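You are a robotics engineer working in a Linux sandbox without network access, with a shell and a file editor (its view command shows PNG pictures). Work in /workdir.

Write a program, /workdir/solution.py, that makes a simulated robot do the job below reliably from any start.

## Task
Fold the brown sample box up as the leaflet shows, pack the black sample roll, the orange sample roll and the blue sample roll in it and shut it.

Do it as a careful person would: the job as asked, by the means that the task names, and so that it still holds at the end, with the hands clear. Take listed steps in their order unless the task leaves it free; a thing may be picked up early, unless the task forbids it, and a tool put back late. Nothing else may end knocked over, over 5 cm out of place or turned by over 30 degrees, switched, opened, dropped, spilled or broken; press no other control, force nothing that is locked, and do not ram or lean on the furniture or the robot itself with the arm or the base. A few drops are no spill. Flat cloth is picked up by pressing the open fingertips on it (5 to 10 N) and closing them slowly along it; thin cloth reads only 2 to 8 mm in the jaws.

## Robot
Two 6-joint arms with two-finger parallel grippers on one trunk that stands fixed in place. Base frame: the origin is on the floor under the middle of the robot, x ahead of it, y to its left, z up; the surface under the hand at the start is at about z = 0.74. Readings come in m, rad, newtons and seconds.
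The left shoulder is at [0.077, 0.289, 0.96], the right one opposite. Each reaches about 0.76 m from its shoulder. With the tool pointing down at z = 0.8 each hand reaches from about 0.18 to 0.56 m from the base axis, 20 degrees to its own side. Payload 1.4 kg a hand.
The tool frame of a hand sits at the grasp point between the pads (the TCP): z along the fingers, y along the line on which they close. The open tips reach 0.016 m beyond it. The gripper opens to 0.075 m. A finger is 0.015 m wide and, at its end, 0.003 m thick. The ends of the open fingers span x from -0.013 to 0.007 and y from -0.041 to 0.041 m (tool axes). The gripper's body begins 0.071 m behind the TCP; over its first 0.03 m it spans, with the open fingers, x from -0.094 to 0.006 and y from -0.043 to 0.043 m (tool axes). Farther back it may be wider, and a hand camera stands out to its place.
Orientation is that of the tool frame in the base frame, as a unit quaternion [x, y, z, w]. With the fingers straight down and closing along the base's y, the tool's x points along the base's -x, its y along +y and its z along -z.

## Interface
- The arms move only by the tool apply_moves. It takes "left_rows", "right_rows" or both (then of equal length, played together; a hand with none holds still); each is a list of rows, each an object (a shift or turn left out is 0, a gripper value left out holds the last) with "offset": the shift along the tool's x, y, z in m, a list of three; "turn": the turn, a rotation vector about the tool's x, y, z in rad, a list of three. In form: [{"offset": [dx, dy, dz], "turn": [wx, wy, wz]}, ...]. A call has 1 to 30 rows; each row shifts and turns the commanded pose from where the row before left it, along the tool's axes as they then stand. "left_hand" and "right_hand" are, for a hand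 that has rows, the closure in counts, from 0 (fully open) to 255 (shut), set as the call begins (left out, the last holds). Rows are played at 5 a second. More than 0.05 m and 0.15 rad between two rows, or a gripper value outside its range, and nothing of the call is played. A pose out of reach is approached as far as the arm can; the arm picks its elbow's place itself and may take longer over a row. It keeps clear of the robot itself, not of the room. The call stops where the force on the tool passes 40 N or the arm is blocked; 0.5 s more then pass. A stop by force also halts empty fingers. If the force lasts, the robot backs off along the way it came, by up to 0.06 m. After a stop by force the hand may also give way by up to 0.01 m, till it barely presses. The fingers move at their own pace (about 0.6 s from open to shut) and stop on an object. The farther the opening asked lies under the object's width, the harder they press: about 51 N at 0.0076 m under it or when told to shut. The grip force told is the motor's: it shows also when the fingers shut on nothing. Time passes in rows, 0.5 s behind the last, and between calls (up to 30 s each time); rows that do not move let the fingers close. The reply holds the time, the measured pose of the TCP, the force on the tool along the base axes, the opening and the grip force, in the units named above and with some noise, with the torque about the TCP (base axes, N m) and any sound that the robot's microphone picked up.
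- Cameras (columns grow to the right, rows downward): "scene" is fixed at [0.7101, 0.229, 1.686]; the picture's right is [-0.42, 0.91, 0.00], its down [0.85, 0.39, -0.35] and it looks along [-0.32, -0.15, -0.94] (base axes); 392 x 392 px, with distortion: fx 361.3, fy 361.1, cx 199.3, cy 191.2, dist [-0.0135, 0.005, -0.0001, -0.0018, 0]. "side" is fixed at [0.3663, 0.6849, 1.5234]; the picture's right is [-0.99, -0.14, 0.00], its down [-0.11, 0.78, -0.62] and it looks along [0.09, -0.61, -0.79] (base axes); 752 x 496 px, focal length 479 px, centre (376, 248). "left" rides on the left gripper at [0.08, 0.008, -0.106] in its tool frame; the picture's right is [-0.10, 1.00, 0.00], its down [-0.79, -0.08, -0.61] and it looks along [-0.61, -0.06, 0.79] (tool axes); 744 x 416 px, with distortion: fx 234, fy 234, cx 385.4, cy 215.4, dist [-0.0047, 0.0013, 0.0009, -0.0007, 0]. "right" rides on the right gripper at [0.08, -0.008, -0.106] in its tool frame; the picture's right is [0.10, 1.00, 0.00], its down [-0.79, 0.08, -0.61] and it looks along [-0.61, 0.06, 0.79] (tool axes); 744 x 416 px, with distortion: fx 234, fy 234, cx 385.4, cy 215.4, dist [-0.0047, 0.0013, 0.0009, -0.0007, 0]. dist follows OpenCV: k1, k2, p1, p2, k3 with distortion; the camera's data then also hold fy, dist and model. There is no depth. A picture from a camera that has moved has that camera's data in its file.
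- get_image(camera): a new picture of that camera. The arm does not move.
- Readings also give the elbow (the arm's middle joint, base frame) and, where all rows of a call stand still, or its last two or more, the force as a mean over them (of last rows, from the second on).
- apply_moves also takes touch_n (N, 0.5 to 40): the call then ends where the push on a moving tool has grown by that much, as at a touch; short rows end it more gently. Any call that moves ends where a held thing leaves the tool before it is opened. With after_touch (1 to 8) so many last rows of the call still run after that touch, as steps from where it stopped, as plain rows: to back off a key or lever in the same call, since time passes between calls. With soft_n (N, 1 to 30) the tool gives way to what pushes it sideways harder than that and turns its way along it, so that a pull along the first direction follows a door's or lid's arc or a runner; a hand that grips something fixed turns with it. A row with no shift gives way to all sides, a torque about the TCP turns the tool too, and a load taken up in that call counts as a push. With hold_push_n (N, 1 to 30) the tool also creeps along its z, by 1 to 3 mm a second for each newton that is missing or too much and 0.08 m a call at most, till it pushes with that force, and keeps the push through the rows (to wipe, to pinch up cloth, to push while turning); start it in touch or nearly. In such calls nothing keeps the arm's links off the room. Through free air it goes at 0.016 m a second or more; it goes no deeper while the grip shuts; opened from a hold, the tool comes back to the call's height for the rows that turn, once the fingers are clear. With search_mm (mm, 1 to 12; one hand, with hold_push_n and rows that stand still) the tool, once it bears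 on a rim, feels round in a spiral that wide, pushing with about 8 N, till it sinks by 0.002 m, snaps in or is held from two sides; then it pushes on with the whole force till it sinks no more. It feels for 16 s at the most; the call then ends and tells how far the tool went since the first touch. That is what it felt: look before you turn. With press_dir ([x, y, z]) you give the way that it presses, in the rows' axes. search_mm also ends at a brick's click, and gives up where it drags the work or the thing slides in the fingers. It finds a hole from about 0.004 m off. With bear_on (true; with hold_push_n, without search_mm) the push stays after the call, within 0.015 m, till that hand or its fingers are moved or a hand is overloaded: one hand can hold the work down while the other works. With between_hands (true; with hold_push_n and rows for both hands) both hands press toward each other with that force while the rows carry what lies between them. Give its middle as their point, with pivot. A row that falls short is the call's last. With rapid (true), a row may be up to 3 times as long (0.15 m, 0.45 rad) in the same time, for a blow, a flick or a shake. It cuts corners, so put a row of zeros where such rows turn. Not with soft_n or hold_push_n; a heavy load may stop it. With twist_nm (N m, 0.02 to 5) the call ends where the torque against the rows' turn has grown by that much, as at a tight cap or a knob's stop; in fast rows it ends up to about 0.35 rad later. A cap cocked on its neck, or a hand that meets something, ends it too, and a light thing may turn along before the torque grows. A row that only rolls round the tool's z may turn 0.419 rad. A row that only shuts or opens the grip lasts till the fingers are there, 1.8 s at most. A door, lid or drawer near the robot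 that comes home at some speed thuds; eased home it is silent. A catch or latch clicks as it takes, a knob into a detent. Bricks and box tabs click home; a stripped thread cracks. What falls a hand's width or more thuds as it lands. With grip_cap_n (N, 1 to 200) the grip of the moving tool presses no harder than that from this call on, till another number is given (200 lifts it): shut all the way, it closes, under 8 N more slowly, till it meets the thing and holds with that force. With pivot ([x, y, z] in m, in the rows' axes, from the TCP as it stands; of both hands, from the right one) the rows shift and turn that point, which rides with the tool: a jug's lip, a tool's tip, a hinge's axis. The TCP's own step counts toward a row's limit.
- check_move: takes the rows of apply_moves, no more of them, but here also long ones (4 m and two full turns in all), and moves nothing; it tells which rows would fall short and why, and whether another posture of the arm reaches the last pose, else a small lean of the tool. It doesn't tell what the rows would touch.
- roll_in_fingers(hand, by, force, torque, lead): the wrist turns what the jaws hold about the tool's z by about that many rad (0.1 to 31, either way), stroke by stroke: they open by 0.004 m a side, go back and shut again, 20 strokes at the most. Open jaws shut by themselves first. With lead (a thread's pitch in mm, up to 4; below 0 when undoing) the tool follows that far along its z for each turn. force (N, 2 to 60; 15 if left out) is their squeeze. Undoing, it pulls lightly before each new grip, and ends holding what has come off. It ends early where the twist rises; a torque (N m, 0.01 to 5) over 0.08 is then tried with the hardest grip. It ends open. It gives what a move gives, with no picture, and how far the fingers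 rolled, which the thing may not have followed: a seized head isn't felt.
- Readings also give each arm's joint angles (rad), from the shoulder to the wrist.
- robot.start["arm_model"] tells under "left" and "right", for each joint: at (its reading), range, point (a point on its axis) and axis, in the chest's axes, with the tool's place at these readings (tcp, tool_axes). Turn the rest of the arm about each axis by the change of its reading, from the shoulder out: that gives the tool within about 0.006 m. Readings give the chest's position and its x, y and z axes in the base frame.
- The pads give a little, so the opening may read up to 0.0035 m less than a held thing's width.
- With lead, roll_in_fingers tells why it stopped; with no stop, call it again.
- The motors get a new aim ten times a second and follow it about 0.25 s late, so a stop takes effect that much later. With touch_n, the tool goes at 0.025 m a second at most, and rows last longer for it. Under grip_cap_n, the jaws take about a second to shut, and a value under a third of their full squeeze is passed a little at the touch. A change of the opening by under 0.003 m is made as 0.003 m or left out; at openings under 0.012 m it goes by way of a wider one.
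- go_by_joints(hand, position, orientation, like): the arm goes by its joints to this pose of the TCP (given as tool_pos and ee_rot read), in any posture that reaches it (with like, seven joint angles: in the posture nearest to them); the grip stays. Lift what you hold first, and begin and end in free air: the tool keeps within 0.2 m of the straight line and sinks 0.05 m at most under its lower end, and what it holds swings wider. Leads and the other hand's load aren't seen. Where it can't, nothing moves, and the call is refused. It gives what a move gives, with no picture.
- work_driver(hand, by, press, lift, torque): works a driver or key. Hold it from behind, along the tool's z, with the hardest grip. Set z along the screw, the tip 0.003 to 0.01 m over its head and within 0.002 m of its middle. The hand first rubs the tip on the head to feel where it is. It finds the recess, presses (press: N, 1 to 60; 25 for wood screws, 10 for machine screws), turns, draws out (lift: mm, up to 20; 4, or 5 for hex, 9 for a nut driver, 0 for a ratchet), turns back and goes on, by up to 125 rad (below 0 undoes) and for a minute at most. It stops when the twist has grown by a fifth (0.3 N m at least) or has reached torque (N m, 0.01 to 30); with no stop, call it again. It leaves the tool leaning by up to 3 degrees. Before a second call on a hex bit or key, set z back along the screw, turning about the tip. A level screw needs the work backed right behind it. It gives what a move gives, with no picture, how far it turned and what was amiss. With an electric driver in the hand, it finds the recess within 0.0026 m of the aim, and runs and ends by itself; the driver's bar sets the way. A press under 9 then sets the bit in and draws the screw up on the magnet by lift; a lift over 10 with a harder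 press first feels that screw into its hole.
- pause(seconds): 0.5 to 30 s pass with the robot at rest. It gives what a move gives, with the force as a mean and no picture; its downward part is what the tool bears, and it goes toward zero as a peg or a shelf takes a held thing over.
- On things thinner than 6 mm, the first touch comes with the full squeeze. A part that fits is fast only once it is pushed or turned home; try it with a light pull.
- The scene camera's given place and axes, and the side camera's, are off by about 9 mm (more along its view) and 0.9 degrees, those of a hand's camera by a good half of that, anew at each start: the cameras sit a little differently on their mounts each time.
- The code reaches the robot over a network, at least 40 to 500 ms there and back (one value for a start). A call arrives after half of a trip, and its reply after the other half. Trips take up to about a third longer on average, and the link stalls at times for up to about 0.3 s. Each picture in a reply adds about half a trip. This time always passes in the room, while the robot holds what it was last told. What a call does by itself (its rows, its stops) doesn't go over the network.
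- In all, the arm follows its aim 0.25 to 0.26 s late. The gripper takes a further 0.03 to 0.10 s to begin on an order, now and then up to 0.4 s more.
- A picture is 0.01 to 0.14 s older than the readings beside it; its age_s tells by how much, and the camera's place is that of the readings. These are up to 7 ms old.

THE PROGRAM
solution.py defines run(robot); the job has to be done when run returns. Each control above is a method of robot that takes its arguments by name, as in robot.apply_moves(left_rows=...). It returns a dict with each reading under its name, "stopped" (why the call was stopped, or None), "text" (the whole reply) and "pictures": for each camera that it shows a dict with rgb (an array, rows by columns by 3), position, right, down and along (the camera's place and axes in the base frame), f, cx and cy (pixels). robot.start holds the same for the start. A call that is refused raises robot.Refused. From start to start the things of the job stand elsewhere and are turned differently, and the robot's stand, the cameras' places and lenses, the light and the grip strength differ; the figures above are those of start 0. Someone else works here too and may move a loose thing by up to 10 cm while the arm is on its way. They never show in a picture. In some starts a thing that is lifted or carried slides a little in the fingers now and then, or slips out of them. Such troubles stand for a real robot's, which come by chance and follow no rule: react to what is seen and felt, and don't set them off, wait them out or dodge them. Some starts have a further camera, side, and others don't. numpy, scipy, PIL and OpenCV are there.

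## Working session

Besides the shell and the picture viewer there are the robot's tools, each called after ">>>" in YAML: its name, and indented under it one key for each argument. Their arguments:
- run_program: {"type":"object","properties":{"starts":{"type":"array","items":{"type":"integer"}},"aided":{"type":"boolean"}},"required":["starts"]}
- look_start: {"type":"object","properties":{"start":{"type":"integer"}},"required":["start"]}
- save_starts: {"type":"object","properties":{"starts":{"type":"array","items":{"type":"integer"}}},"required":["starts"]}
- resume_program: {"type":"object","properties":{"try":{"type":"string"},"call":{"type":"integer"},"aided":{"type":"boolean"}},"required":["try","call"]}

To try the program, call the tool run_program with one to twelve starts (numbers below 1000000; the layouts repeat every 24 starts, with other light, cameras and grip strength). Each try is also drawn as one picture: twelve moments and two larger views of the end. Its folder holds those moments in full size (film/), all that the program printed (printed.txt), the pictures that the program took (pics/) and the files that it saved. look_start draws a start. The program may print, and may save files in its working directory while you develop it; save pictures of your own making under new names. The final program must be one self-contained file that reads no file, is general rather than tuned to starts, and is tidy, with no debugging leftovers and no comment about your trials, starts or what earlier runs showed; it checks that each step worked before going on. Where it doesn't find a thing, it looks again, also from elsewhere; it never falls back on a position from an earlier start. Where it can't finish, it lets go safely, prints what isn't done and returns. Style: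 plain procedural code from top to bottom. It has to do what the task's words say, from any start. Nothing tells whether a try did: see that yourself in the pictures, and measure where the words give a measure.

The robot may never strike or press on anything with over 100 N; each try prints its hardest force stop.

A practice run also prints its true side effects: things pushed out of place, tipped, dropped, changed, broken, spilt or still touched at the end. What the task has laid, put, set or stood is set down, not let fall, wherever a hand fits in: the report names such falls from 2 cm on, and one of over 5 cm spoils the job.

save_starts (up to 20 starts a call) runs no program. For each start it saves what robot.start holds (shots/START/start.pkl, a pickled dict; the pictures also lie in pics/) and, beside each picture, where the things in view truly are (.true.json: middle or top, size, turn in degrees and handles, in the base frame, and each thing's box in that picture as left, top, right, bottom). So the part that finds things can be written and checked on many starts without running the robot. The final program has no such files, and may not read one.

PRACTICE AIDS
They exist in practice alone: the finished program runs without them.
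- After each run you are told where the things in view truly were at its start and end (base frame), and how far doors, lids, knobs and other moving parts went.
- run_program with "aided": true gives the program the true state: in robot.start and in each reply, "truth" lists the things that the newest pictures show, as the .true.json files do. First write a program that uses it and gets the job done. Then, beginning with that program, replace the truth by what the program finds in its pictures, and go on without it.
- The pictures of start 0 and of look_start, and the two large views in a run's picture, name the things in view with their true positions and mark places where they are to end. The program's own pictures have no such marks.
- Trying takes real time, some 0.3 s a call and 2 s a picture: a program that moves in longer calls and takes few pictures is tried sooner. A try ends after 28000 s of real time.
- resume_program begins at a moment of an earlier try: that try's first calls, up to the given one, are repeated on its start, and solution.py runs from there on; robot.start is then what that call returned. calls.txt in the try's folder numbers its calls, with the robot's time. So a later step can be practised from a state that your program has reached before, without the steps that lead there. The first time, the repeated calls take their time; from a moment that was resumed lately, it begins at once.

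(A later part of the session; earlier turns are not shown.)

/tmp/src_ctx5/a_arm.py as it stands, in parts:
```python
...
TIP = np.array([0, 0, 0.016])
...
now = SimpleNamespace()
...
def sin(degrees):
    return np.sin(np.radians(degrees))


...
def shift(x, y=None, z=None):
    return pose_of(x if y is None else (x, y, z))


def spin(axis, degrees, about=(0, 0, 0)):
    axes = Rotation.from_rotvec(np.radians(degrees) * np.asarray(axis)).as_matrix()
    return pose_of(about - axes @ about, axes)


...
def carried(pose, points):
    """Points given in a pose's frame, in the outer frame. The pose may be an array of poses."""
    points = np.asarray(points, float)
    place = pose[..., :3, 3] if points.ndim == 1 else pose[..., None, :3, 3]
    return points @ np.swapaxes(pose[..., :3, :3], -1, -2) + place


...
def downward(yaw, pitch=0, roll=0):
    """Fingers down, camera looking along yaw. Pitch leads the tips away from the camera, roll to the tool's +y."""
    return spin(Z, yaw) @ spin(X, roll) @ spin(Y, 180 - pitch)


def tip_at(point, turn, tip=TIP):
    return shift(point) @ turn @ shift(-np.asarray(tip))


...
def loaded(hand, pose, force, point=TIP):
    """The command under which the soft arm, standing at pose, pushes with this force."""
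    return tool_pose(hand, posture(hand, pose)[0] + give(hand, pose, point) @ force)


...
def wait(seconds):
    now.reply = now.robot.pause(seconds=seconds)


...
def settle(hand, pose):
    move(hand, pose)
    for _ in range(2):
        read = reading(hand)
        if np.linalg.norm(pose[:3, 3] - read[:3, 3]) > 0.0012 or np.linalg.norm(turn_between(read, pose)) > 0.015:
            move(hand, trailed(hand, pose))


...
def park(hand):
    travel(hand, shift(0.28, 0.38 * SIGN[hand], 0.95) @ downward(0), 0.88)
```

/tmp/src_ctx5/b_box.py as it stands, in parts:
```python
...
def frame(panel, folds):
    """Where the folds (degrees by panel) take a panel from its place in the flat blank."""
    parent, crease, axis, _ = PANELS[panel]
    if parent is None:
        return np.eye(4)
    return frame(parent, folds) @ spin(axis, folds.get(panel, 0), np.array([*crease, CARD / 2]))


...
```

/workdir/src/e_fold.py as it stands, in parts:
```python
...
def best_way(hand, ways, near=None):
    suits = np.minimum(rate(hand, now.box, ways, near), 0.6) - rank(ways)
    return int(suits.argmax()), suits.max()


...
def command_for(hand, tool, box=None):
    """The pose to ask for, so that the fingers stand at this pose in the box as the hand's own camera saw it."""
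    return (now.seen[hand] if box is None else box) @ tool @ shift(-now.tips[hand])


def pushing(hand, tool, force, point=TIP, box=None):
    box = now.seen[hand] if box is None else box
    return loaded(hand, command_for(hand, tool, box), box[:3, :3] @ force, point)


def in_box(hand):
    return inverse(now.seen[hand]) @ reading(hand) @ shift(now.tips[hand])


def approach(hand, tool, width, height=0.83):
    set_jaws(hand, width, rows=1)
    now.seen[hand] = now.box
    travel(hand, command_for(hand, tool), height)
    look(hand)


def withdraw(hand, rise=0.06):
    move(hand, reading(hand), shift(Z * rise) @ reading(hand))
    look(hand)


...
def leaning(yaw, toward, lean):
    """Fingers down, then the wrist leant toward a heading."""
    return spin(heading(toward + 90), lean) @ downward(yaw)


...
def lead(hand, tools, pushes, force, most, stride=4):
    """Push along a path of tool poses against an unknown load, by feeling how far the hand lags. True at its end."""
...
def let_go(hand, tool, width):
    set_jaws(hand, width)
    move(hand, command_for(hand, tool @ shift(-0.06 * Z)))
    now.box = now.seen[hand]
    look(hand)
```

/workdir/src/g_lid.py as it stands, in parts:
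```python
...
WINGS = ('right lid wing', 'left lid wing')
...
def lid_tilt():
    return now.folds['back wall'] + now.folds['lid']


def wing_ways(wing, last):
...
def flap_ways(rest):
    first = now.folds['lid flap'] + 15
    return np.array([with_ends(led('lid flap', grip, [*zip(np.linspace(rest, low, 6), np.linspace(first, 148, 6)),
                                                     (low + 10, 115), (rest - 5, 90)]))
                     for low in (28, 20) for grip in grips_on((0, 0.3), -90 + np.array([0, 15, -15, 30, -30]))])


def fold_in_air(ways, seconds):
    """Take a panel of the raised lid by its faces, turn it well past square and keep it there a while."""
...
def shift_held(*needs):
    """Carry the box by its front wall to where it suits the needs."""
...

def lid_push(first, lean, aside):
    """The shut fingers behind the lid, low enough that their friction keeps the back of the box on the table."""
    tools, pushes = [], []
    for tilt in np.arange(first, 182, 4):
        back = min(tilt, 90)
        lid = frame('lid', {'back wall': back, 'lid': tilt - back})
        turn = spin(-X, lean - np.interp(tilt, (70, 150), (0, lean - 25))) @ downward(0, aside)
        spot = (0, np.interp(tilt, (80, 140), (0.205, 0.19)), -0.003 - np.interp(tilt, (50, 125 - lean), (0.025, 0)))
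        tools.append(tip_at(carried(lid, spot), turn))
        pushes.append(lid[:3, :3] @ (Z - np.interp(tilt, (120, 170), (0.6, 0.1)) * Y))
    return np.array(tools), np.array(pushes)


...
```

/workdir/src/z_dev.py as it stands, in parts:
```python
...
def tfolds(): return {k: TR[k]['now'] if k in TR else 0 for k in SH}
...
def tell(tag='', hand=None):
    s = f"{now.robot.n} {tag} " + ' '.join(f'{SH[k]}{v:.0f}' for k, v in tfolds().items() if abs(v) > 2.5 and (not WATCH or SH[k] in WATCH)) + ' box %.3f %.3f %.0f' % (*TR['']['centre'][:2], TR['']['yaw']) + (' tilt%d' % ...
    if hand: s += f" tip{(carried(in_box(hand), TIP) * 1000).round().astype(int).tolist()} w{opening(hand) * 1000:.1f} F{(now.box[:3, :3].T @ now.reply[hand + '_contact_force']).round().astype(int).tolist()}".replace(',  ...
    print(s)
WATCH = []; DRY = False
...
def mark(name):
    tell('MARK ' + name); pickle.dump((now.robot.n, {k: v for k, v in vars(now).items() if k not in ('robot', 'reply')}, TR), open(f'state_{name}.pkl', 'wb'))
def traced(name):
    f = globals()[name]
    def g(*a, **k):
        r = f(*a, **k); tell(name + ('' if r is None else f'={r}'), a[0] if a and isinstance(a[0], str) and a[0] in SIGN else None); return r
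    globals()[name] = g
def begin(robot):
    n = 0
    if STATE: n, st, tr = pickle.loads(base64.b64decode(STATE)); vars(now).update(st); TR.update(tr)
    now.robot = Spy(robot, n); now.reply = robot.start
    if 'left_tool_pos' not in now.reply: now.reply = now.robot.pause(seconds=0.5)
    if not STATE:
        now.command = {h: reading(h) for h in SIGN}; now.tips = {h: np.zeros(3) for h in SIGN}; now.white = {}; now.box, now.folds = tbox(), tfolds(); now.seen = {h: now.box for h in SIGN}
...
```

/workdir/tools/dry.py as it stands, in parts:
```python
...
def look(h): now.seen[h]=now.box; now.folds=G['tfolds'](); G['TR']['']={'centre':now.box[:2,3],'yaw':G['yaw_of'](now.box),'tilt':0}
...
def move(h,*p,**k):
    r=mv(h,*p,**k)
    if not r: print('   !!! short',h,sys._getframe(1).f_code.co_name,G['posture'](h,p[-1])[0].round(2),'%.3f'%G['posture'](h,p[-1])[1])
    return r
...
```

>>> resume_program:
  try: "058_start16"
  call: 459
  aided: true

```text
start 16: the program ran to its end; ended at 1088 s after 97 calls; force stops 0; side effects: sample box front is still touched; sample box inner is still touched; picture: runs/059_start16/film.png
truly, at the start (base frame, m): brown sample box middle [0.401, 0.112, 0.741], turned 2.0 degrees; black sample roll middle [0.259, -0.205, 0.752], turned -180.0 degrees; brown sample box inside top [0.401, 0.114, 0.743], turned 2.0 degrees; orange sample roll middle [0.545, -0.114, 0.752], turned 149.0 degrees; blue sample roll middle [0.496, -0.197, 0.752], turned -14.0 degrees; brown sample box left side middle [0.301, 0.109, 0.741], turned to 0.0 degrees (shut 90.0, open 0.0); brown sample box left front ear middle [0.305, 0.003, 0.741], turned to 0.0 degrees (shut 90.0, open 0.0); brown sample box left back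 ear middle [0.298, 0.214, 0.741], turned to 0.0 degrees (shut 90.0, open 0.0); brown sample box front wall middle [0.405, 0.007, 0.741], turned to -0.0 degrees (shut 90.0, open 0.0); brown sample box inner wall middle [0.406, -0.038, 0.741], turned to 0.0 degrees (shut 90.0, open 0.0); brown sample box wall top middle [0.406, -0.016, 0.741], turned to 0.0 degrees (shut 90.0, open 0.0); brown sample box back wall middle [0.398, 0.218, 0.741], turned to -0.0 degrees (shut 90.0, open 0.0); brown sample box right side middle [0.502, 0.116, 0.741], turned to 0.0 degrees (shut 90.0, open 0.0); brown sample box right front ear middle [0.505, 0.009, 0.741], turned to 0.0 degrees (shut 90.0, open 0.0); brown sample box left lid wing middle [0.303, 0.318, 0.741], turned to 0.0 degrees (shut 90.0, open 0.0); brown sample box right back ear middle [0.498, 0.221, 0.741], turned to 0.0 degrees (shut 90.0, open 0.0)
truly, at the end (base frame, m): brown sample box middle [0.442, 0.017, 0.743], turned 9.0 degrees; brown sample box inside top [0.442, 0.019, 0.745], turned 9.0 degrees; orange sample roll middle [0.545, -0.114, 0.752], turned 149.0 degrees; blue sample roll middle [0.496, -0.197, 0.752], turned -14.0 degrees; brown sample box inner wall middle [0.454, -0.062, 0.762], turned to 97.8 degrees (shut 90.0, open 0.0); brown sample box front wall middle [0.455, -0.069, 0.761], turned to 89.4 degrees (shut 90.0, open 0.0); brown sample box wall top middle [0.455, -0.066, 0.78], turned to 82.9 degrees (shut 90.0, open 0.0); brown sample box left front ear middle [0.397, -0.074, 0.761], turned to 89.5 degrees (shut 90.0, open 0.0); brown sample box lid flap middle [0.407, 0.253, 0.878], turned to 86.8 degrees (shut 90.0, open 0.0); brown sample box left side middle [0.361, 0.005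, 0.762], turned to 88.5 degrees (shut 90.0, open 0.0); brown sample box left lid wing middle [0.34, 0.18, 0.827], turned to 88.4 degrees (shut 90.0, open 0.0); brown sample box right side middle [0.523, 0.029, 0.762], turned to 88.8 degrees (shut 90.0, open 0.0); brown sample box lid middle [0.415, 0.198, 0.815], turned to 9.3 degrees (shut 90.0, open 0.0); brown sample box right lid wing middle [0.495, 0.204, 0.827], turned to 79.8 degrees (shut 90.0, open 0.0); brown sample box left back ear middle [0.37, 0.093, 0.764], turned to 83.5 degrees (shut 90.0, open 0.0); brown sample box right back ear middle [0.489, 0.111, 0.764], turned to 81.1 degrees (shut 90.0, open 0.0)
truly, parts that move: brown sample box left side turns from 90 (shut) to 0 (open) degrees: 0 at the start, 0 to 88.6 on the way, 88.5 at the end; brown sample box left front ear turns from 90 (shut) to 0 (open) degrees: 0 at the start, 0 to 89.5 on the way, 89.5 at the end; brown sample box left back ear turns from 90 (shut) to 0 (open) degrees: 0 at the start, 0 to 156.4 on the way, 83.5 at the end; brown sample box front wall turns from 90 (shut) to 0 (open) degrees: -0 at the start, -0 to 90.6 on the way, 89.4 at the end; brown sample box inner wall turns from 90 (shut) to 0 (open) degrees: 0 at the start, 0 to 97.9 on the way, 97.8 at the end; brown sample box wall top turns from 90 (shut) to 0 (open) degrees: 0 at the start, 0 to 85.2 on the way, 82.9 at the end; brown sample box back wall turns from 90 (shut) to 0 (open) degrees: -0 at the start, -1.7 to 72.3 on the way, 16.8 at the end; brown sample box right side turns from 90 (shut) to 0 (open) degrees: 0 at the start, 0 to 92 on the way, 88.8 at the end
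0 LID9 LW26 RW80 box 0.418 0.036 -22 tilt1 tip[-95,195,137] w2.0 F[-1,-3,-3]
501    BW46 LID9 LW44 RW80 box 0.417 0.036 -22 tilt1 tip[-91,178,149] w2.0 F[-1,0,-4]
502    BW51 LID8 LW62 RW80 box 0.418 0.037 -22 tilt2 tip[-87,171,153] w2.0 F[-5,-2,-4]
503    BW52 LID7 LW80 RW80 box 0.418 0.037 -22 tilt2 tip[-84,170,151] w2.0 F[-5,-1,-5]
504    BW53 LID7 LW99 RW80 box 0.419 0.037 -22 tilt2 tip[-79,172,150] w2.0 F[-6,-2,-4]
507   settled BW52 LID7 LW99 RW80 box 0.419 0.037 -22 tilt2 tip[-77,171,150] w2.0 F[0,0,-2]
507   held BW52 LID7 LW99 RW80 box 0.419 0.037 -22 tilt2 tip[-77,171,150] w2.0 F[0,0,-2]
511 fold_in_air BW33 LID8 LW54 RW80 box 0.418 0.038 -22
511 MARK lw100 BW33 LID8 LW54 RW80 box 0.418 0.038 -22
514 shift_held BW33 LID8 LW54 RW80 box 0.441 0.014 8
air 0 0.6
523   taken BW32 LID8 LW64 RW80 box 0.441 0.014 9 tip[-89,209,124] w2.0 F[-1,1,-1]
524    BW41 LID8 LW80 RW80 box 0.442 0.015 8 tilt2 tip[-83,189,144] w2.0 F[-1,0,-2]
525    BW47 LID8 LW97 RW80 box 0.442 0.015 8 tilt2 tip[-79,174,153] w2.0 F[-3,2,-3]
526    BW49 LID8 LW112 RW80 box 0.442 0.016 8 tilt2 tip[-74,171,154] w2.0 F[4,-1,-2]
527    BW46 LID8 LW129 RW80 box 0.442 0.016 8 tilt2 tip[-69,174,152] w2.0 F[-1,0,-2]
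528    BW45 LID9 LW145 RW80 box 0.441 0.015 8 tilt2 tip[-66,178,149] w2.0 F[1,-2,-2]
531   settled BW45 LID10 LW148 RW80 box 0.441 0.016 8 tilt2 tip[-64,179,147] w2.0 F[0,0,-1]
532   held BW45 LID10 LW148 RW80 box 0.442 0.016 8 tilt2 tip[-65,179,147] w2.0 F[0,0,-1]
536 fold_in_air BW33 LID8 LW88 RW80 box 0.442 0.016 8 tilt1
536 MARK lw148 BW33 LID8 LW88 RW80 box 0.442 0.016 8 tilt1
536 shift_held BW33 LID8 LW88 RW80 box 0.442 0.016 8 tilt1
air 17 0.452336535751085
545   taken BW33 LID10 FL12 LW88 RW80 box 0.442 0.016 8 tilt1 tip[-1,245,143] w2.0 F[0,1,1]
546    BW33 LID11 FL33 LW88 RW80 box 0.442 0.016 8 tilt2 tip[0,241,145] w2.0 F[2,-1,-3]
547    BW29 LID11 FL60 LW88 RW80 box 0.441 0.017 9 tilt1 tip[-2,245,129] w2.0 F[-2,1,0]
548    BW26 LID9 FL88 LW88 RW80 box 0.441 0.017 8 tilt1 tip[-6,251,109] w2.0 F[-1,1,-1]
549    BW22 LID8 FL115 LW88 RW80 box 0.441 0.017 8 tilt1 tip[-9,258,91] w2.0 F[-3,4,1]
549    BW22 LID8 FL115 LW88 RW80 box 0.441 0.017 8 tilt1 tip[-9,258,91] w2.0 F[-3,4,1]
550   settled BW17 LID8 FL146 LW88 RW80 box 0.444 0.017 7 tip[-5,271,64] w2.0 F[-5,4,2]
552   held BW17 LID8 FL146 LW88 RW80 box 0.445 0.016 7 tip[-4,270,64] w2.0 F[-1,0,1]
556 fold_in_air BW29 LID9 FL87 LW88 RW80 box 0.442 0.017 9 tilt1
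556 MARK flap BW29 LID9 FL87 LW88 RW80 box 0.442 0.017 9 tilt1
```

```bash
cd /workdir && head -22 runs/059_start16/printed.txt | cut -c1-150; grep -n '|' runs/059_start16/printed.txt | cut -c1-200
```

```text
459 go BW36 LID10 box 0.422 0.101 -2 tilt3
462 shift_held BW32 LID10 box 0.433 0.064 23 tilt1
air 11 0.5223529411764706
471   taken BW36 LID10 RW10 box 0.434 0.065 23 tip[92,209,118] w2.0 F[0,0,0]
472    BW49 LID12 RW33 box 0.433 0.066 23 tilt3 tip[87,169,152] w2.0 F[-2,-1,-4]
473    BW61 LID14 RW58 box 0.432 0.069 23 tilt4 tip[81,133,167] w2.0 F[-4,2,-4]
474    BW62 LID16 RW83 box 0.432 0.069 23 tilt4 tip[75,122,169] w2.0 F[6,-3,-1]
475    BW62 LID16 RW109 box 0.432 0.069 23 tilt4 tip[68,124,170] w2.0 F[6,-3,0]
476    BW60 LID16 FL-12 RW128 box 0.432 0.069 23 tilt4 tip[64,132,169] w2.3 F[4,-2,-2]
479   settled BW61 LID14 FL-12 RW130 box 0.433 0.069 22 tilt3 tip[66,132,167] w2.6 F[4,0,0]
483   held BW62 LID12 FL-11 RW134 box 0.434 0.065 21 tilt4 tip[67,129,168] w2.6 F[2,1,-2]
487 fold_in_air BW32 LID10 RW80 box 0.430 0.066 23 tilt2
487 MARK rw135 BW32 LID10 RW80 box 0.430 0.066 23 tilt2
490 shift_held BW32 LID9 RW80 box 0.426 0.032 -22 tilt3
air 12 0.5152941176470588
499   taken BW34 LID8 LW11 RW80 box 0.425 0.032 -22 tilt2 tip[-94,215,112] w2.0 F[-1,1,1]
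500    BW40 LID9 LW26 RW80 box 0.418 0.036 -22 tilt1 tip[-95,195,137] w2.0 F[-1,-3,-3]
501    BW46 LID9 LW44 RW80 box 0.417 0.036 -22 tilt1 tip[-91,178,149] w2.0 F[-1,0,-4]
502    BW51 LID8 LW62 RW80 box 0.418 0.037 -22 tilt2 tip[-87,171,153] w2.0 F[-5,-2,-4]
503    BW52 LID7 LW80 RW80 box 0.418 0.037 -22 tilt2 tip[-84,170,151] w2.0 F[-5,-1,-5]
504    BW53 LID7 LW99 RW80 box 0.419 0.037 -22 tilt2 tip[-79,172,150] w2.0 F[-6,-2,-4]
507   settled BW52 LID7 LW99 RW80 box 0.419 0.037 -22 tilt2 tip[-77,171,150] w2.0 F[0,0,-2]
```

View /workdir/runs/059_start16/film.png

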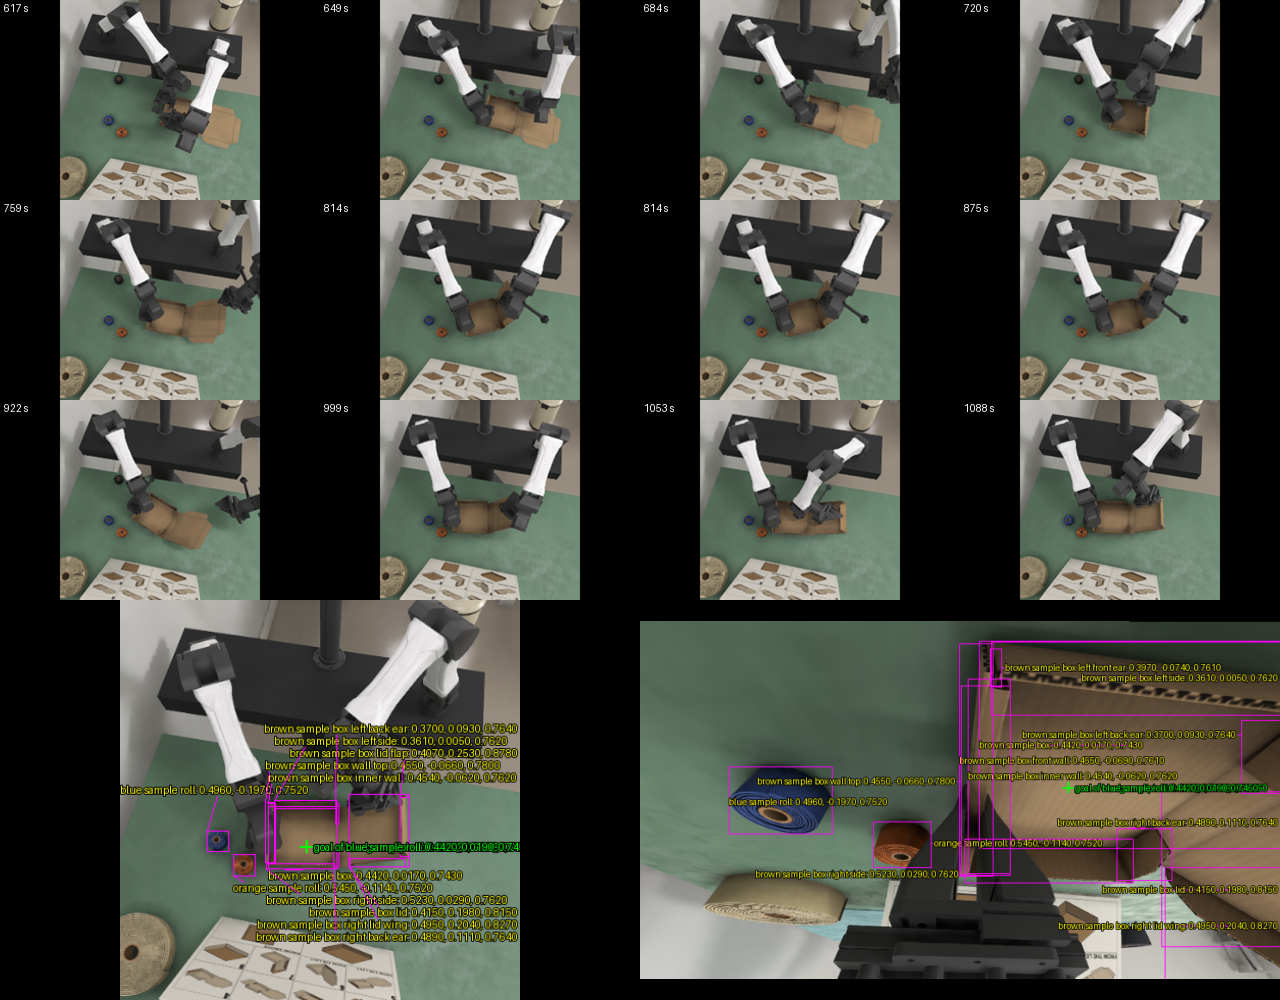

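```bash
cd /workdir
python3 - <<'E'
s=open('src/g_lid.py').read()
a=s.index("def lid_push(")
s=s[:a]+'''def lid_push(first, last, lean, aside):
    """The shut fingers follow one spot on the back of the lid."""
    tools, pushes = [], []
    for tilt in np.arange(first, last + 1, 3):
        back = min(0.8 * tilt, 86)
        lid = frame('lid', {'back wall': back, 'lid': tilt - back})
        leant = np.interp(tilt, (60, 130), (lean, 22))
        spot = (0, 0.25, -0.002 - 0.04 * max(sin(110 - tilt - leant), 0))
        tools.append(tip_at(carried(lid, spot), spin(-X, leant) @ downward(0, aside)))
        pushes.append(lid[:3, :3] @ (Z - np.interp(tilt, (60, 100, 140, 175), (0, 0.5, 0.5, 0)) * Y))
    return np.array(tools), np.array(pushes)


LID_PUSHES = [(lean, aside) for lean in (48, 38) for aside in (10, 0, 25)]


def lid_push_ways():
    ways = [lid_push(35, 180, *each)[0][::8] for each in LID_PUSHES]
    return np.array([[shift(0, 0.06, 0.07) @ way[0], shift(0.03 * Y) @ way[0], *way] for way in ways])


def push_lid(last):
    index, suits = best_way('left', lid_push_ways())
    print('push', index, suits)
    tools, pushes = lid_push(lid_tilt(), last, *LID_PUSHES[index])
    approach('left', shift(0, 0.06, 0.07) @ tools[0], 0, 0.98)
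    move('left', command_for('left', shift(0.035 * Y) @ tools[0]))
    lead('left', tools, pushes, 2, 10)
    return tools


def bend_lid_up():
    """While the box is still held, bend the lid well forward, so that it will stand nearly upright."""
    tools = push_lid(124)
    wait(30); tell('  held', 'left')
    move('left', *[command_for('left', tool) for tool in (*tools[:4:-5], shift(0, 0.05, 0.05) @ tools[5])])
    look('left')


def stop_ways():
    tools = np.array([tip_at((0, -0.094, 0.014), leaning(yaw, -90 + aside, lean))
                      for lean in (35, 25) for aside in (0, -25, 25) for yaw in (0, 90, 45)])
    return np.stack([tools, shift(0, -0.02, 0.06) @ tools], 1)


def shut_lid():
    stop, above = stop_ways()[best_way('right', stop_ways())[0]]
    approach('right', above, 0)
    settle('right', command_for('right', stop))
    tool = push_lid(180)[-1]
    look('right'); mark('down')
    for push in (8, 14, 20, 28):
        move('left', pushing('left', tool, -push * Z), step=0.012); tell(f'  press {push}', 'left')
    look('right'); mark('pressed')
    wait(20)
    withdraw('left')
    withdraw('right')
'''
open('src/g_lid.py','w').write(s)
E
cat > exp/h4.py <<'E'
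for n in ('hold_front','bend_lid_up','shift_held','shut_lid','let_go'): traced(n)
def run(robot):
    begin(robot); WATCH[:]='BW LID FL LW RW'.split()
    park('left')
    shift_held(('left',lid_push_ways()),('right',stop_ways())); bend_lid_up(); mark('up')
    if DRY: TR['back wall']={'now':60}; now.folds=tfolds()
    move('right',command_for('right',now.hold)); let_go('right',now.hold,0.04); mark('free')
    shut_lid(); wait(3); look('right'); tell('end')
E
./mk h4 59 flap && python3 tools/dry.py 16 r
```

```text
resume 059_start16 556
557 shift_held t2 BW29 LID9 FL87 LW88 RW80 box 0.442 0.017 9 tilt1
push 0 0.6
569 bend_lid_up t51 BW29 LID9 FL87 LW88 RW80 box 0.442 0.017 9
569 MARK up t51 BW29 LID9 FL87 LW88 RW80 box 0.442 0.017 9
572 let_go t55 BW60 LID9 FL87 LW88 RW80 box 0.440 0.030 10 tip[-16,-83,76] w40.0 F[0,0,0]
572 MARK free t55 BW60 LID9 FL87 LW88 RW80 box 0.440 0.030 10
push 0 0.6
587 MARK down t76 BW60 LID9 FL87 LW88 RW80 box 0.440 0.030 10
591 MARK pressed t82 BW60 LID9 FL87 LW88 RW80 box 0.440 0.030 10
594 shut_lid t105 BW60 LID9 FL87 LW88 RW80 box 0.440 0.030 10
595 end t108 BW60 LID9 FL87 LW88 RW80 box 0.440 0.030 10
```

>>> resume_program:
  try: "059_start16"
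  call: 556
  aided: true

```text
start 16: the program ran to its end; ended at 1206 s after 54 calls; force stops 1, the hardest at 42 N; side effects: sample box lid is still touched; picture: runs/060_start16/film.png
truly, at the start (base frame, m): brown sample box middle [0.401, 0.112, 0.741], turned 2.0 degrees; black sample roll middle [0.259, -0.205, 0.752], turned -180.0 degrees; brown sample box inside top [0.401, 0.114, 0.743], turned 2.0 degrees; orange sample roll middle [0.545, -0.114, 0.752], turned 149.0 degrees; blue sample roll middle [0.496, -0.197, 0.752], turned -14.0 degrees; brown sample box left side middle [0.301, 0.109, 0.741], turned to 0.0 degrees (shut 90.0, open 0.0); brown sample box left front ear middle [0.305, 0.003, 0.741], turned to 0.0 degrees (shut 90.0, open 0.0); brown sample box left back ear middle [0.298, 0.214, 0.741], turned to 0.0 degrees (shut 90.0, open 0.0); brown sample box front wall middle [0.405, 0.007, 0.741], turned to -0.0 degrees (shut 90.0, open 0.0); brown sample box inner wall middle [0.406, -0.038, 0.741], turned to 0.0 degrees (shut 90.0, open 0.0); brown sample box wall top middle [0.406, -0.016, 0.741], turned to 0.0 degrees (shut 90.0, open 0.0); brown sample box back wall middle [0.398, 0.218, 0.741], turned to -0.0 degrees (shut 90.0, open 0.0); brown sample box right side middle [0.502, 0.116, 0.741], turned to 0.0 degrees (shut 90.0, open 0.0); brown sample box right front ear middle [0.505, 0.009, 0.741], turned to 0.0 degrees (shut 90.0, open 0.0); brown sample box left lid wing middle [0.303, 0.318, 0.741], turned to 0.0 degrees (shut 90.0, open 0.0); brown sample box right back ear middle [0.498, 0.221, 0.741], turned to 0.0 degrees (shut 90.0, open 0.0)
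truly, at the end (base frame, m): brown sample box middle [0.471, -0.095, 0.741], turned 13.0 degrees; black sample roll middle [0.259, -0.205, 0.752], turned -180.0 degrees; brown sample box inside top [0.471, -0.093, 0.743], turned 13.0 degrees; orange sample roll middle [0.586, -0.198, 0.752], turned 141.0 degrees; blue sample roll middle [0.498, -0.206, 0.752], turned -10.0 degrees; brown sample box lid middle [0.447, 0.011, 0.856], turned to 28.0 degrees (shut 90.0, open 0.0); brown sample box lid flap middle [0.45, 0.0, 0.939], turned to 86.8 degrees (shut 90.0, open 0.0); brown sample box wall top middle [0.49, -0.176, 0.78], turned to 81.4 degrees (shut 90.0, open 0.0); brown sample box left lid wing middle [0.375, -0.02, 0.859], turned to 88.4 degrees (shut 90.0, open 0.0); brown sample box inner wall middle [0.489, -0.173, 0.762], turned to 97.4 degrees (shut 90.0, open 0.0); brown sample box right side middle [0.551, -0.076, 0.761], turned to 88.0 degrees (shut 90.0, open 0.0); brown sample box front wall middle [0.491, -0.179, 0.761], turned to 89.3 degrees (shut 90.0, open 0.0); brown sample box right lid wing middle [0.529, 0.016, 0.859], turned to 75.1 degrees (shut 90.0, open 0.0); brown sample box left side middle [0.391, -0.113, 0.761], turned to 88.5 degrees (shut 90.0, open 0.0); brown sample box left front ear middle [0.433, -0.189, 0.761], turned to 89.5 degrees (shut 90.0, open 0.0); brown sample box back wall middle [0.45, -0.001, 0.758], turned to 59.9 degrees (shut 90.0, open 0.0)
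truly, parts that move: brown sample box left side turns from 90 (shut) to 0 (open) degrees: 0 at the start, 0 to 88.6 on the way, 88.5 at the end; brown sample box left front ear turns from 90 (shut) to 0 (open) degrees: 0 at the start, 0 to 90 on the way, 89.5 at the end; brown sample box left back ear turns from 90 (shut) to 0 (open) degrees: 0 at the start, 0 to 90.1 on the way, 90.1 at the end; brown sample box front wall turns from 90 (shut) to 0 (open) degrees: -0 at the start, -0 to 90.6 on the way, 89.3 at the end; brown sample box inner wall turns from 90 (shut) to 0 (open) degrees: 0 at the start, 0 to 97.9 on the way, 97.4 at the end; brown sample box wall top turns from 90 (shut) to 0 (open) degrees: 0 at the start, 0 to 84.4 on the way, 81.4 at the end; brown sample box back wall turns from 90 (shut) to 0 (open) degrees: -0 at the start, -0 to 91 on the way, 59.9 at the end; brown sample box right side turns from 90 (shut) to 0 (open) degrees: 0 at the start, 0 to 89.8 on the way, 88 at the end
lt2 tip[-13,45,156] w0.0 F[-2,2,0]
568   28 28 f2.6 BW91 LID25 FL87 LW88 RW80 box 0.442 0.017 8 tilt1 tip[-14,28,145] w0.0 F[-3,2,1]
569   held BW91 LID25 FL87 LW88 RW80 box 0.443 0.016 8 tilt1 tip[-14,27,145] w0.0 F[-1,1,0]
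571 bend_lid_up BW46 LID11 FL87 LW88 RW80 box 0.443 0.016 8 tilt1
571 MARK up BW46 LID11 FL87 LW88 RW80 box 0.443 0.016 8 tilt1
575 let_go BW44 LID10 FL87 LW88 RW80 box 0.452 0.020 9 tip[-14,-81,88] w39.7 F[2,1,-3]
575 MARK free BW44 LID10 FL87 LW88 RW80 box 0.452 0.020 9
push 0 0.6
586   4 5 f2.0 BW53 LID11 FL87 LW88 RW80 box 0.453 0.012 9 tip[-13,159,154] w0.0 F[1,1,-1]
587   9 9 f0.2 BW62 LID13 FL87 LW88 RW80 box 0.453 0.012 9 tip[-11,129,161] w0.0 F[-5,2,-1]
588   13 13 f0.4 BW71 LID14 FL87 LW88 RW80 box 0.453 0.012 9 tilt1 tip[-11,98,169] w0.0 F[-2,0,-1]
589   17 17 f1.3 BW81 LID17 FL87 LW88 RW80 box 0.452 0.012 9 tip[-12,65,165] w0.0 F[-2,2,-1]
590   21 21 f2.1 BW90 LID18 FL87 LW88 RW80 box 0.452 0.012 10 tip[-13,38,155] w0.0 F[-3,3,0]
591   25 25 f2.6 BW91 LID29 FL87 LW88 RW80 box 0.452 0.012 10 tip[-14,19,138] w0.0 F[-3,4,1]
592   29 28 f2.6 BW91 LID41 FL87 LW88 RW80 box 0.452 0.012 10 tip[-15,3,120] w0.0 F[-2,4,2]
593   32 30 f2.6 BW91 LID47 FL87 LW88 RW79 box 0.455 0.011 9 tip[-14,-5,112] w0.0 F[-2,4,4]
594   34 31 f4.2 BW91 LID47 FL87 LW88 RW78 box 0.455 0.010 9 tip[-13,-7,110] w0.0 F[-3,7,11]
595   35 31 f6.2 BW91 LID47 FL87 LW88 RW77 box 0.455 0.010 9 tip[-14,-8,109] w0.0 F[-5,9,14]
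596   35 31 f8.2 BW91 LID47 FL87 LW88 RW77 box 0.455 0.010 9 tip[-14,-7,108] w0.0 F[1,5,18]
597   35 31 f10.0 BW91 LID47 FL87 LW88 RW77 box 0.455 0.010 9 tip[-14,-7,108] w0.0 F[0,5,19]
598 MARK down BW91 LID47 FL87 LW88 RW77 box 0.455 0.010 9
599   press 8 BW91 LID47 FL87 LW88 RW76 box 0.460 0.003 8 tip[-12,-15,100] w0.0 F[-4,13,29]
   | 600 stopped in row 3 (left hand): the arm was blocked (hand on something outside); t 
600   press 14 BW91 LID46 FL87 LW88 RW76 box 0.457 0.001 10 tip[-14,-13,113] w0.0 F[0,1,3]
   | 601 stopped in row 13 (left hand): the force on the tool passed its limit at 42 N (t 
601   press 20 BW91 LID45 FL87 LW88 RW76 box 0.456 -0.005 11 tip[-18,-12,109] w0.0 F[-1,2,1]
   | 602 stopped in row 13 (left hand): the arm was blocked (hand on something outside);  
602   press 28 BW91 LID46 FL87 LW88 RW75 box 0.455 -0.007 12 tip[-19,-11,102] w0.0 F[0,1,2]
603 MARK pressed BW91 LID46 FL87 LW88 RW75 box 0.455 -0.007 12
608 shut_lid BW60 LID28 FL87 LW88 RW75 box 0.471 -0.095 13
610 end BW60 LID28 FL87 LW88 RW75 box 0.471 -0.095 13
```

```bash
cd /workdir
python3 - <<'E'
s=open('src/g_lid.py').read()
a=s.index("def shut_lid(")
s=s[:a]+'''def shut_lid():
    stop, above = stop_ways()[best_way('right', stop_ways())[0]]
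    approach('right', above, 0)
    settle('right', command_for('right', stop))
    tools = push_lid(180)
    look('right'); mark('down')
    if now.folds['lid'] < 65:
        return
    if carried(in_box('left'), TIP)[2] > 0.052:
        move('left', pushing('left', tools[-4], -3 * Z), step=0.012)
        settle('right', command_for('right', shift(0, -0.004, 0.039) @ stop))
        for push in (0.008, 0.016, 0.024):
            move('right', pushing('right', shift(0, push, 0.039) @ stop, 2 * Y), step=0.008); tell(f'  tuck {push}', 'right')
            move('left', pushing('left', tools[-1], -5 * Z), step=0.008); tell('  ', 'left')
            if carried(in_box('left'), TIP)[2] < 0.052:
                break
        move('right', command_for('right', shift(0, -0.01, 0.039) @ stop))
    for push in (5, 10, 16, 24):
        move('left', pushing('left', tools[-1], -push * Z), step=0.012); tell(f'  press {push}', 'left')
    look('right'); mark('pressed')
    wait(20)
    for tool in tools[:-14:-3]:
        move('left', command_for('left', shift(0.004 * Z) @ tool), step=0.012); tell('  ease', 'left')
'''
s=s.replace("lead('left', tools, pushes, 2, 10)","lead('left', tools, pushes, 2, 6)")
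open('src/g_lid.py','w').write(s)
E
cat > exp/h4.py <<'E'
for n in ('hold_front','fold_in_air','bend_lid_up','shift_held','shut_lid','let_go'): traced(n)
def run(robot):
    begin(robot); WATCH[:]='BW LID FL LW RW'.split()
    w=WINGS[0]; shift_held(('left',wing_ways(w,149))); fold_in_air(wing_ways(w,149),30); mark('wings')
    shift_held(('left',flap_ways(lid_tilt()))); fold_in_air(flap_ways(lid_tilt()),30); mark('flap')
    park('left')
    shift_held(('left',lid_push_ways()),('right',stop_ways())); bend_lid_up(); mark('up')
    if DRY: TR['back wall']={'now':60}; now.folds=tfolds()
    move('right',command_for('right',now.hold)); let_go('right',now.hold,0.04); mark('free')
    shut_lid()
E
./mk h4 59 lw148 && python3 tools/dry.py 16 r
```

```text
resume 059_start16 536
536 shift_held t0 BW33 LID8 LW88 RW80 box 0.442 0.016 8 tilt1
air 12 0.5152941176470588
551 fold_in_air t52 BW33 LID8 LW88 RW80 box 0.442 0.016 8
551 MARK wings t52 BW33 LID8 LW88 RW80 box 0.442 0.016 8
551 shift_held t52 BW33 LID8 LW88 RW80 box 0.442 0.016 8
air 17 0.452336535751085
566 fold_in_air t103 BW33 LID8 LW88 RW80 box 0.442 0.016 8
566 MARK flap t103 BW33 LID8 LW88 RW80 box 0.442 0.016 8
567 shift_held t106 BW33 LID8 LW88 RW80 box 0.442 0.016 8
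push 0 0.6
579 bend_lid_up t154 BW33 LID8 LW88 RW80 box 0.442 0.016 8
579 MARK up t154 BW33 LID8 LW88 RW80 box 0.442 0.016 8
582 let_go t158 BW60 LID8 LW88 RW80 box 0.440 0.030 10 tip[-16,-83,76] w40.0 F[0,0,0]
582 MARK free t158 BW60 LID8 LW88 RW80 box 0.440 0.030 10
push 0 0.6
597 MARK down t179 BW60 LID8 LW88 RW80 box 0.440 0.030 10
597 shut_lid t179 BW60 LID8 LW88 RW80 box 0.440 0.030 10
```

>>> resume_program:
  try: "059_start16"
  call: 536
  aided: true

```text
start 16: the program ran to its end; ended at 1265 s after 138 calls; force stops 0; side effects: sample box lid is still touched; picture: runs/061_start16/film.png
truly, at the start (base frame, m): brown sample box middle [0.401, 0.112, 0.741], turned 2.0 degrees; black sample roll middle [0.259, -0.205, 0.752], turned -180.0 degrees; brown sample box inside top [0.401, 0.114, 0.743], turned 2.0 degrees; orange sample roll middle [0.545, -0.114, 0.752], turned 149.0 degrees; blue sample roll middle [0.496, -0.197, 0.752], turned -14.0 degrees; brown sample box left side middle [0.301, 0.109, 0.741], turned to 0.0 degrees (shut 90.0, open 0.0); brown sample box left front ear middle [0.305, 0.003, 0.741], turned to 0.0 degrees (shut 90.0, open 0.0); brown sample box left back ear middle [0.298, 0.214, 0.741], turned to 0.0 degrees (shut 90.0, open 0.0); brown sample box front wall middle [0.405, 0.007, 0.741], turned to -0.0 degrees (shut 90.0, open 0.0); brown sample box inner wall middle [0.406, -0.038, 0.741], turned to 0.0 degrees (shut 90.0, open 0.0); brown sample box wall top middle [0.406, -0.016, 0.741], turned to 0.0 degrees (shut 90.0, open 0.0); brown sample box back wall middle [0.398, 0.218, 0.741], turned to -0.0 degrees (shut 90.0, open 0.0); brown sample box right side middle [0.502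, 0.116, 0.741], turned to 0.0 degrees (shut 90.0, open 0.0); brown sample box right front ear middle [0.505, 0.009, 0.741], turned to 0.0 degrees (shut 90.0, open 0.0); brown sample box left lid wing middle [0.303, 0.318, 0.741], turned to 0.0 degrees (shut 90.0, open 0.0); brown sample box right back ear middle [0.498, 0.221, 0.741], turned to 0.0 degrees (shut 90.0, open 0.0)
truly, at the end (base frame, m): brown sample box middle [0.464, -0.006, 0.741], turned 11.0 degrees; black sample roll middle [0.259, -0.205, 0.752], turned -180.0 degrees; brown sample box inside top [0.463, -0.004, 0.743], turned 11.0 degrees; orange sample roll middle [0.586, -0.198, 0.752], turned 141.0 degrees; blue sample roll middle [0.496, -0.197, 0.752], turned -14.0 degrees; brown sample box wall top middle [0.479, -0.088, 0.78], turned to 81.2 degrees (shut 90.0, open 0.0); brown sample box lid middle [0.455, 0.04, 0.838], turned to 62.5 degrees (shut 90.0, open 0.0); brown sample box inner wall middle [0.478, -0.084, 0.762], turned to 97.6 degrees (shut 90.0, open 0.0); brown sample box front wall middle [0.48, -0.091, 0.761], turned to 89.3 degrees (shut 90.0, open 0.0); brown sample box lid flap middle [0.467, -0.025, 0.892], turned to 79.3 degrees (shut 90.0, open 0.0); brown sample box left front ear middle [0.422, -0.098, 0.761], turned to 89.5 degrees (shut 90.0, open 0.0); brown sample box left lid wing middle [0.381, 0.013, 0.831], turned to 88.6 degrees (shut 90.0, open 0.0); brown sample box right lid wing middle [0.534, 0.042, 0.831], turned to 85.2 degrees (shut 90.0, open 0.0); brown sample box left side middle [0.383, -0.021, 0.761], turned to 88.4 degrees (shut 90.0, open 0.0); brown sample box back wall middle [0.446, 0.086, 0.759], turned to 68.9 degrees (shut 90.0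, open 0.0); brown sample box right side middle [0.544, 0.01, 0.761], turned to 88.8 degrees (shut 90.0, open 0.0)
truly, parts that move: brown sample box left side turns from 90 (shut) to 0 (open) degrees: 0 at the start, 0 to 88.6 on the way, 88.4 at the end; brown sample box left front ear turns from 90 (shut) to 0 (open) degrees: 0 at the start, 0 to 89.9 on the way, 89.5 at the end; brown sample box left back ear turns from 90 (shut) to 0 (open) degrees: 0 at the start, 0 to 88.8 on the way, 88 at the end; brown sample box front wall turns from 90 (shut) to 0 (open) degrees: -0 at the start, -0 to 90.6 on the way, 89.3 at the end; brown sample box inner wall turns from 90 (shut) to 0 (open) degrees: 0 at the start, 0 to 98.5 on the way, 97.6 at the end; brown sample box wall top turns from 90 (shut) to 0 (open) degrees: 0 at the start, 0 to 84.1 on the way, 81.2 at the end; brown sample box back wall turns from 90 (shut) to 0 (open) degrees: -0 at the start, -0 to 90.7 on the way, 68.9 at the end; brown sample box right side turns from 90 (shut) to 0 (open) degrees: 0 at the start, 0 to 89.8 on the way, 88.8 at the end
1 LID78 FL85 LW89 RW86 box 0.454 0.017 9 tip[-20,-26,59] w0.0 F[-2,3,11]
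642   41 39 f6.0 BW91 LID78 FL85 LW89 RW86 box 0.454 0.017 9 tip[-20,-26,59] w0.0 F[-2,3,11]
643   41 39 f6.0 BW91 LID78 FL85 LW89 RW86 box 0.454 0.017 9 tip[-20,-26,59] w0.0 F[-2,3,11]
644   41 39 f6.0 BW91 LID78 FL85 LW89 RW86 box 0.454 0.017 9 tip[-20,-26,59] w0.0 F[-2,3,11]
645   41 39 f6.0 BW91 LID78 FL85 LW89 RW86 box 0.454 0.017 9 tip[-20,-26,59] w0.0 F[-1,3,11]
646   41 39 f6.0 BW91 LID78 FL85 LW89 RW86 box 0.454 0.017 9 tip[-20,-26,59] w0.0 F[-2,4,12]
647   41 39 f6.0 BW91 LID78 FL85 LW89 RW86 box 0.454 0.017 9 tip[-20,-26,59] w0.0 F[-2,3,11]
648   41 39 f6.0 BW91 LID78 FL85 LW89 RW86 box 0.454 0.017 9 tip[-20,-26,60] w0.0 F[-2,4,12]
649   41 39 f6.0 BW91 LID78 FL85 LW89 RW86 box 0.454 0.017 9 tip[-20,-26,60] w0.0 F[-1,4,12]
650   41 39 f6.0 BW91 LID78 FL85 LW89 RW86 box 0.454 0.017 9 tip[-20,-26,60] w0.0 F[-3,4,12]
651   41 39 f6.0 BW91 LID78 FL85 LW89 RW86 box 0.454 0.017 9 tip[-20,-26,60] w0.0 F[-2,4,12]
652 MARK down BW91 LID78 FL85 LW89 RW86 box 0.454 0.017 9
657   tuck 0.008 BW90 LID78 FL85 LW89 RW86 box 0.454 0.017 9 tip[7,-78,66] w0.0 F[3,0,-1]
658    BW91 LID78 FL85 LW89 RW86 box 0.454 0.017 9 tip[-21,-25,60] w0.0 F[0,2,11]
659   tuck 0.016 BW91 LID78 FL85 LW89 RW86 box 0.454 0.017 9 tip[7,-77,65] w0.0 F[-5,-2,0]
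660    BW91 LID78 FL85 LW89 RW86 box 0.454 0.017 9 tip[-21,-25,60] w0.0 F[1,1,11]
661   tuck 0.024 BW91 LID78 FL85 LW89 RW86 box 0.454 0.016 9 tip[8,-76,64] w0.0 F[-1,-4,0]
662    BW90 LID78 FL85 LW89 RW86 box 0.454 0.016 9 tip[-21,-25,60] w0.0 F[0,2,11]
664   press 5 BW91 LID78 FL85 LW89 RW86 box 0.454 0.016 9 tip[-21,-25,60] w0.0 F[1,1,11]
665   press 10 BW91 LID78 FL85 LW89 RW86 box 0.454 0.016 9 tip[-22,-24,58] w0.0 F[-2,4,13]
666   press 16 BW90 LID78 FL85 LW89 RW86 box 0.454 0.016 9 tip[-23,-24,56] w0.0 F[2,1,20]
667   press 24 BW85 LID84 FL78 LW89 RW86 box 0.454 0.016 9 tip[-28,-17,49] w0.0 F[0,2,28]
668 MARK pressed BW85 LID84 FL78 LW89 RW86 box 0.454 0.016 9
670   ease BW86 LID83 FL79 LW89 RW86 box 0.462 0.007 10 tip[-13,-35,63] w0.0 F[2,-1,2]
671   ease BW86 LID79 FL79 LW89 RW86 box 0.461 0.007 10 tip[-13,-31,70] w0.0 F[5,-4,-1]
672   ease BW83 LID72 FL79 LW89 RW86 box 0.461 0.005 10 tip[-15,-26,89] w0.0 F[1,-2,-1]
673   ease BW76 LID67 FL79 LW89 RW86 box 0.462 0.000 10 tip[-14,-16,107] w0.0 F[-4,3,-1]
674   ease BW69 LID62 FL79 LW89 RW85 box 0.464 -0.006 11 tip[-12,-6,125] w0.0 F[-1,1,-1]
674 shut_lid BW69 LID62 FL79 LW89 RW85 box 0.464 -0.006 11
```

```bash
cd /workdir
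cat > exp/h5.py <<'E'
def run(robot):
    begin(robot); WATCH[:]='BW LID FL'.split()
    stop, above = stop_ways()[best_way('right', stop_ways())[0]]
    tools,_=lid_push(60,180,*LID_PUSHES[0])
    tell('go','left'); tell('go','right')
    settle('right', command_for('right', shift(0, -0.002, 0.036) @ stop)); look('right')
    settle('right', command_for('right', shift(0, -0.002, 0.036) @ stop)); tell('ready','right')
    base=now.command['right']; inward=now.box[:3,1]
    for push in range(0,16,2):
        move('right', loaded('right', shift(0.012*inward) @ base, push*inward), step=0.008); tell(f'  tuck {push}', 'right'); tell('  ','left')
        if now.folds['lid']>81 or tfolds()['lid']>81: break
    move('right', base)
    mark('tucked')
    for push in (5, 10, 16, 24):
        move('left', pushing('left', tools[-1], -push * Z), step=0.012); tell(f'  press {push}', 'left')
    look('right'); mark('pressed')
    wait(20)
    for tool in tools[:-14:-3]:
        move('left', command_for('left', shift(0.004 * Z) @ tool), step=0.012); tell('  ease', 'left')
    wait(10); look('right'); tell('end')
E
./mk h5 61 down && python3 tools/dry.py 16 r | tail -3
```

```text
resume 061_start16 652
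663 MARK tucked t13 BW91 LID78 FL85 box 0.454 0.017 9
667 MARK pressed t18 BW91 LID78 FL85 box 0.454 0.017 9
674 end t56 BW91 LID78 FL85 box 0.454 0.017 9
```

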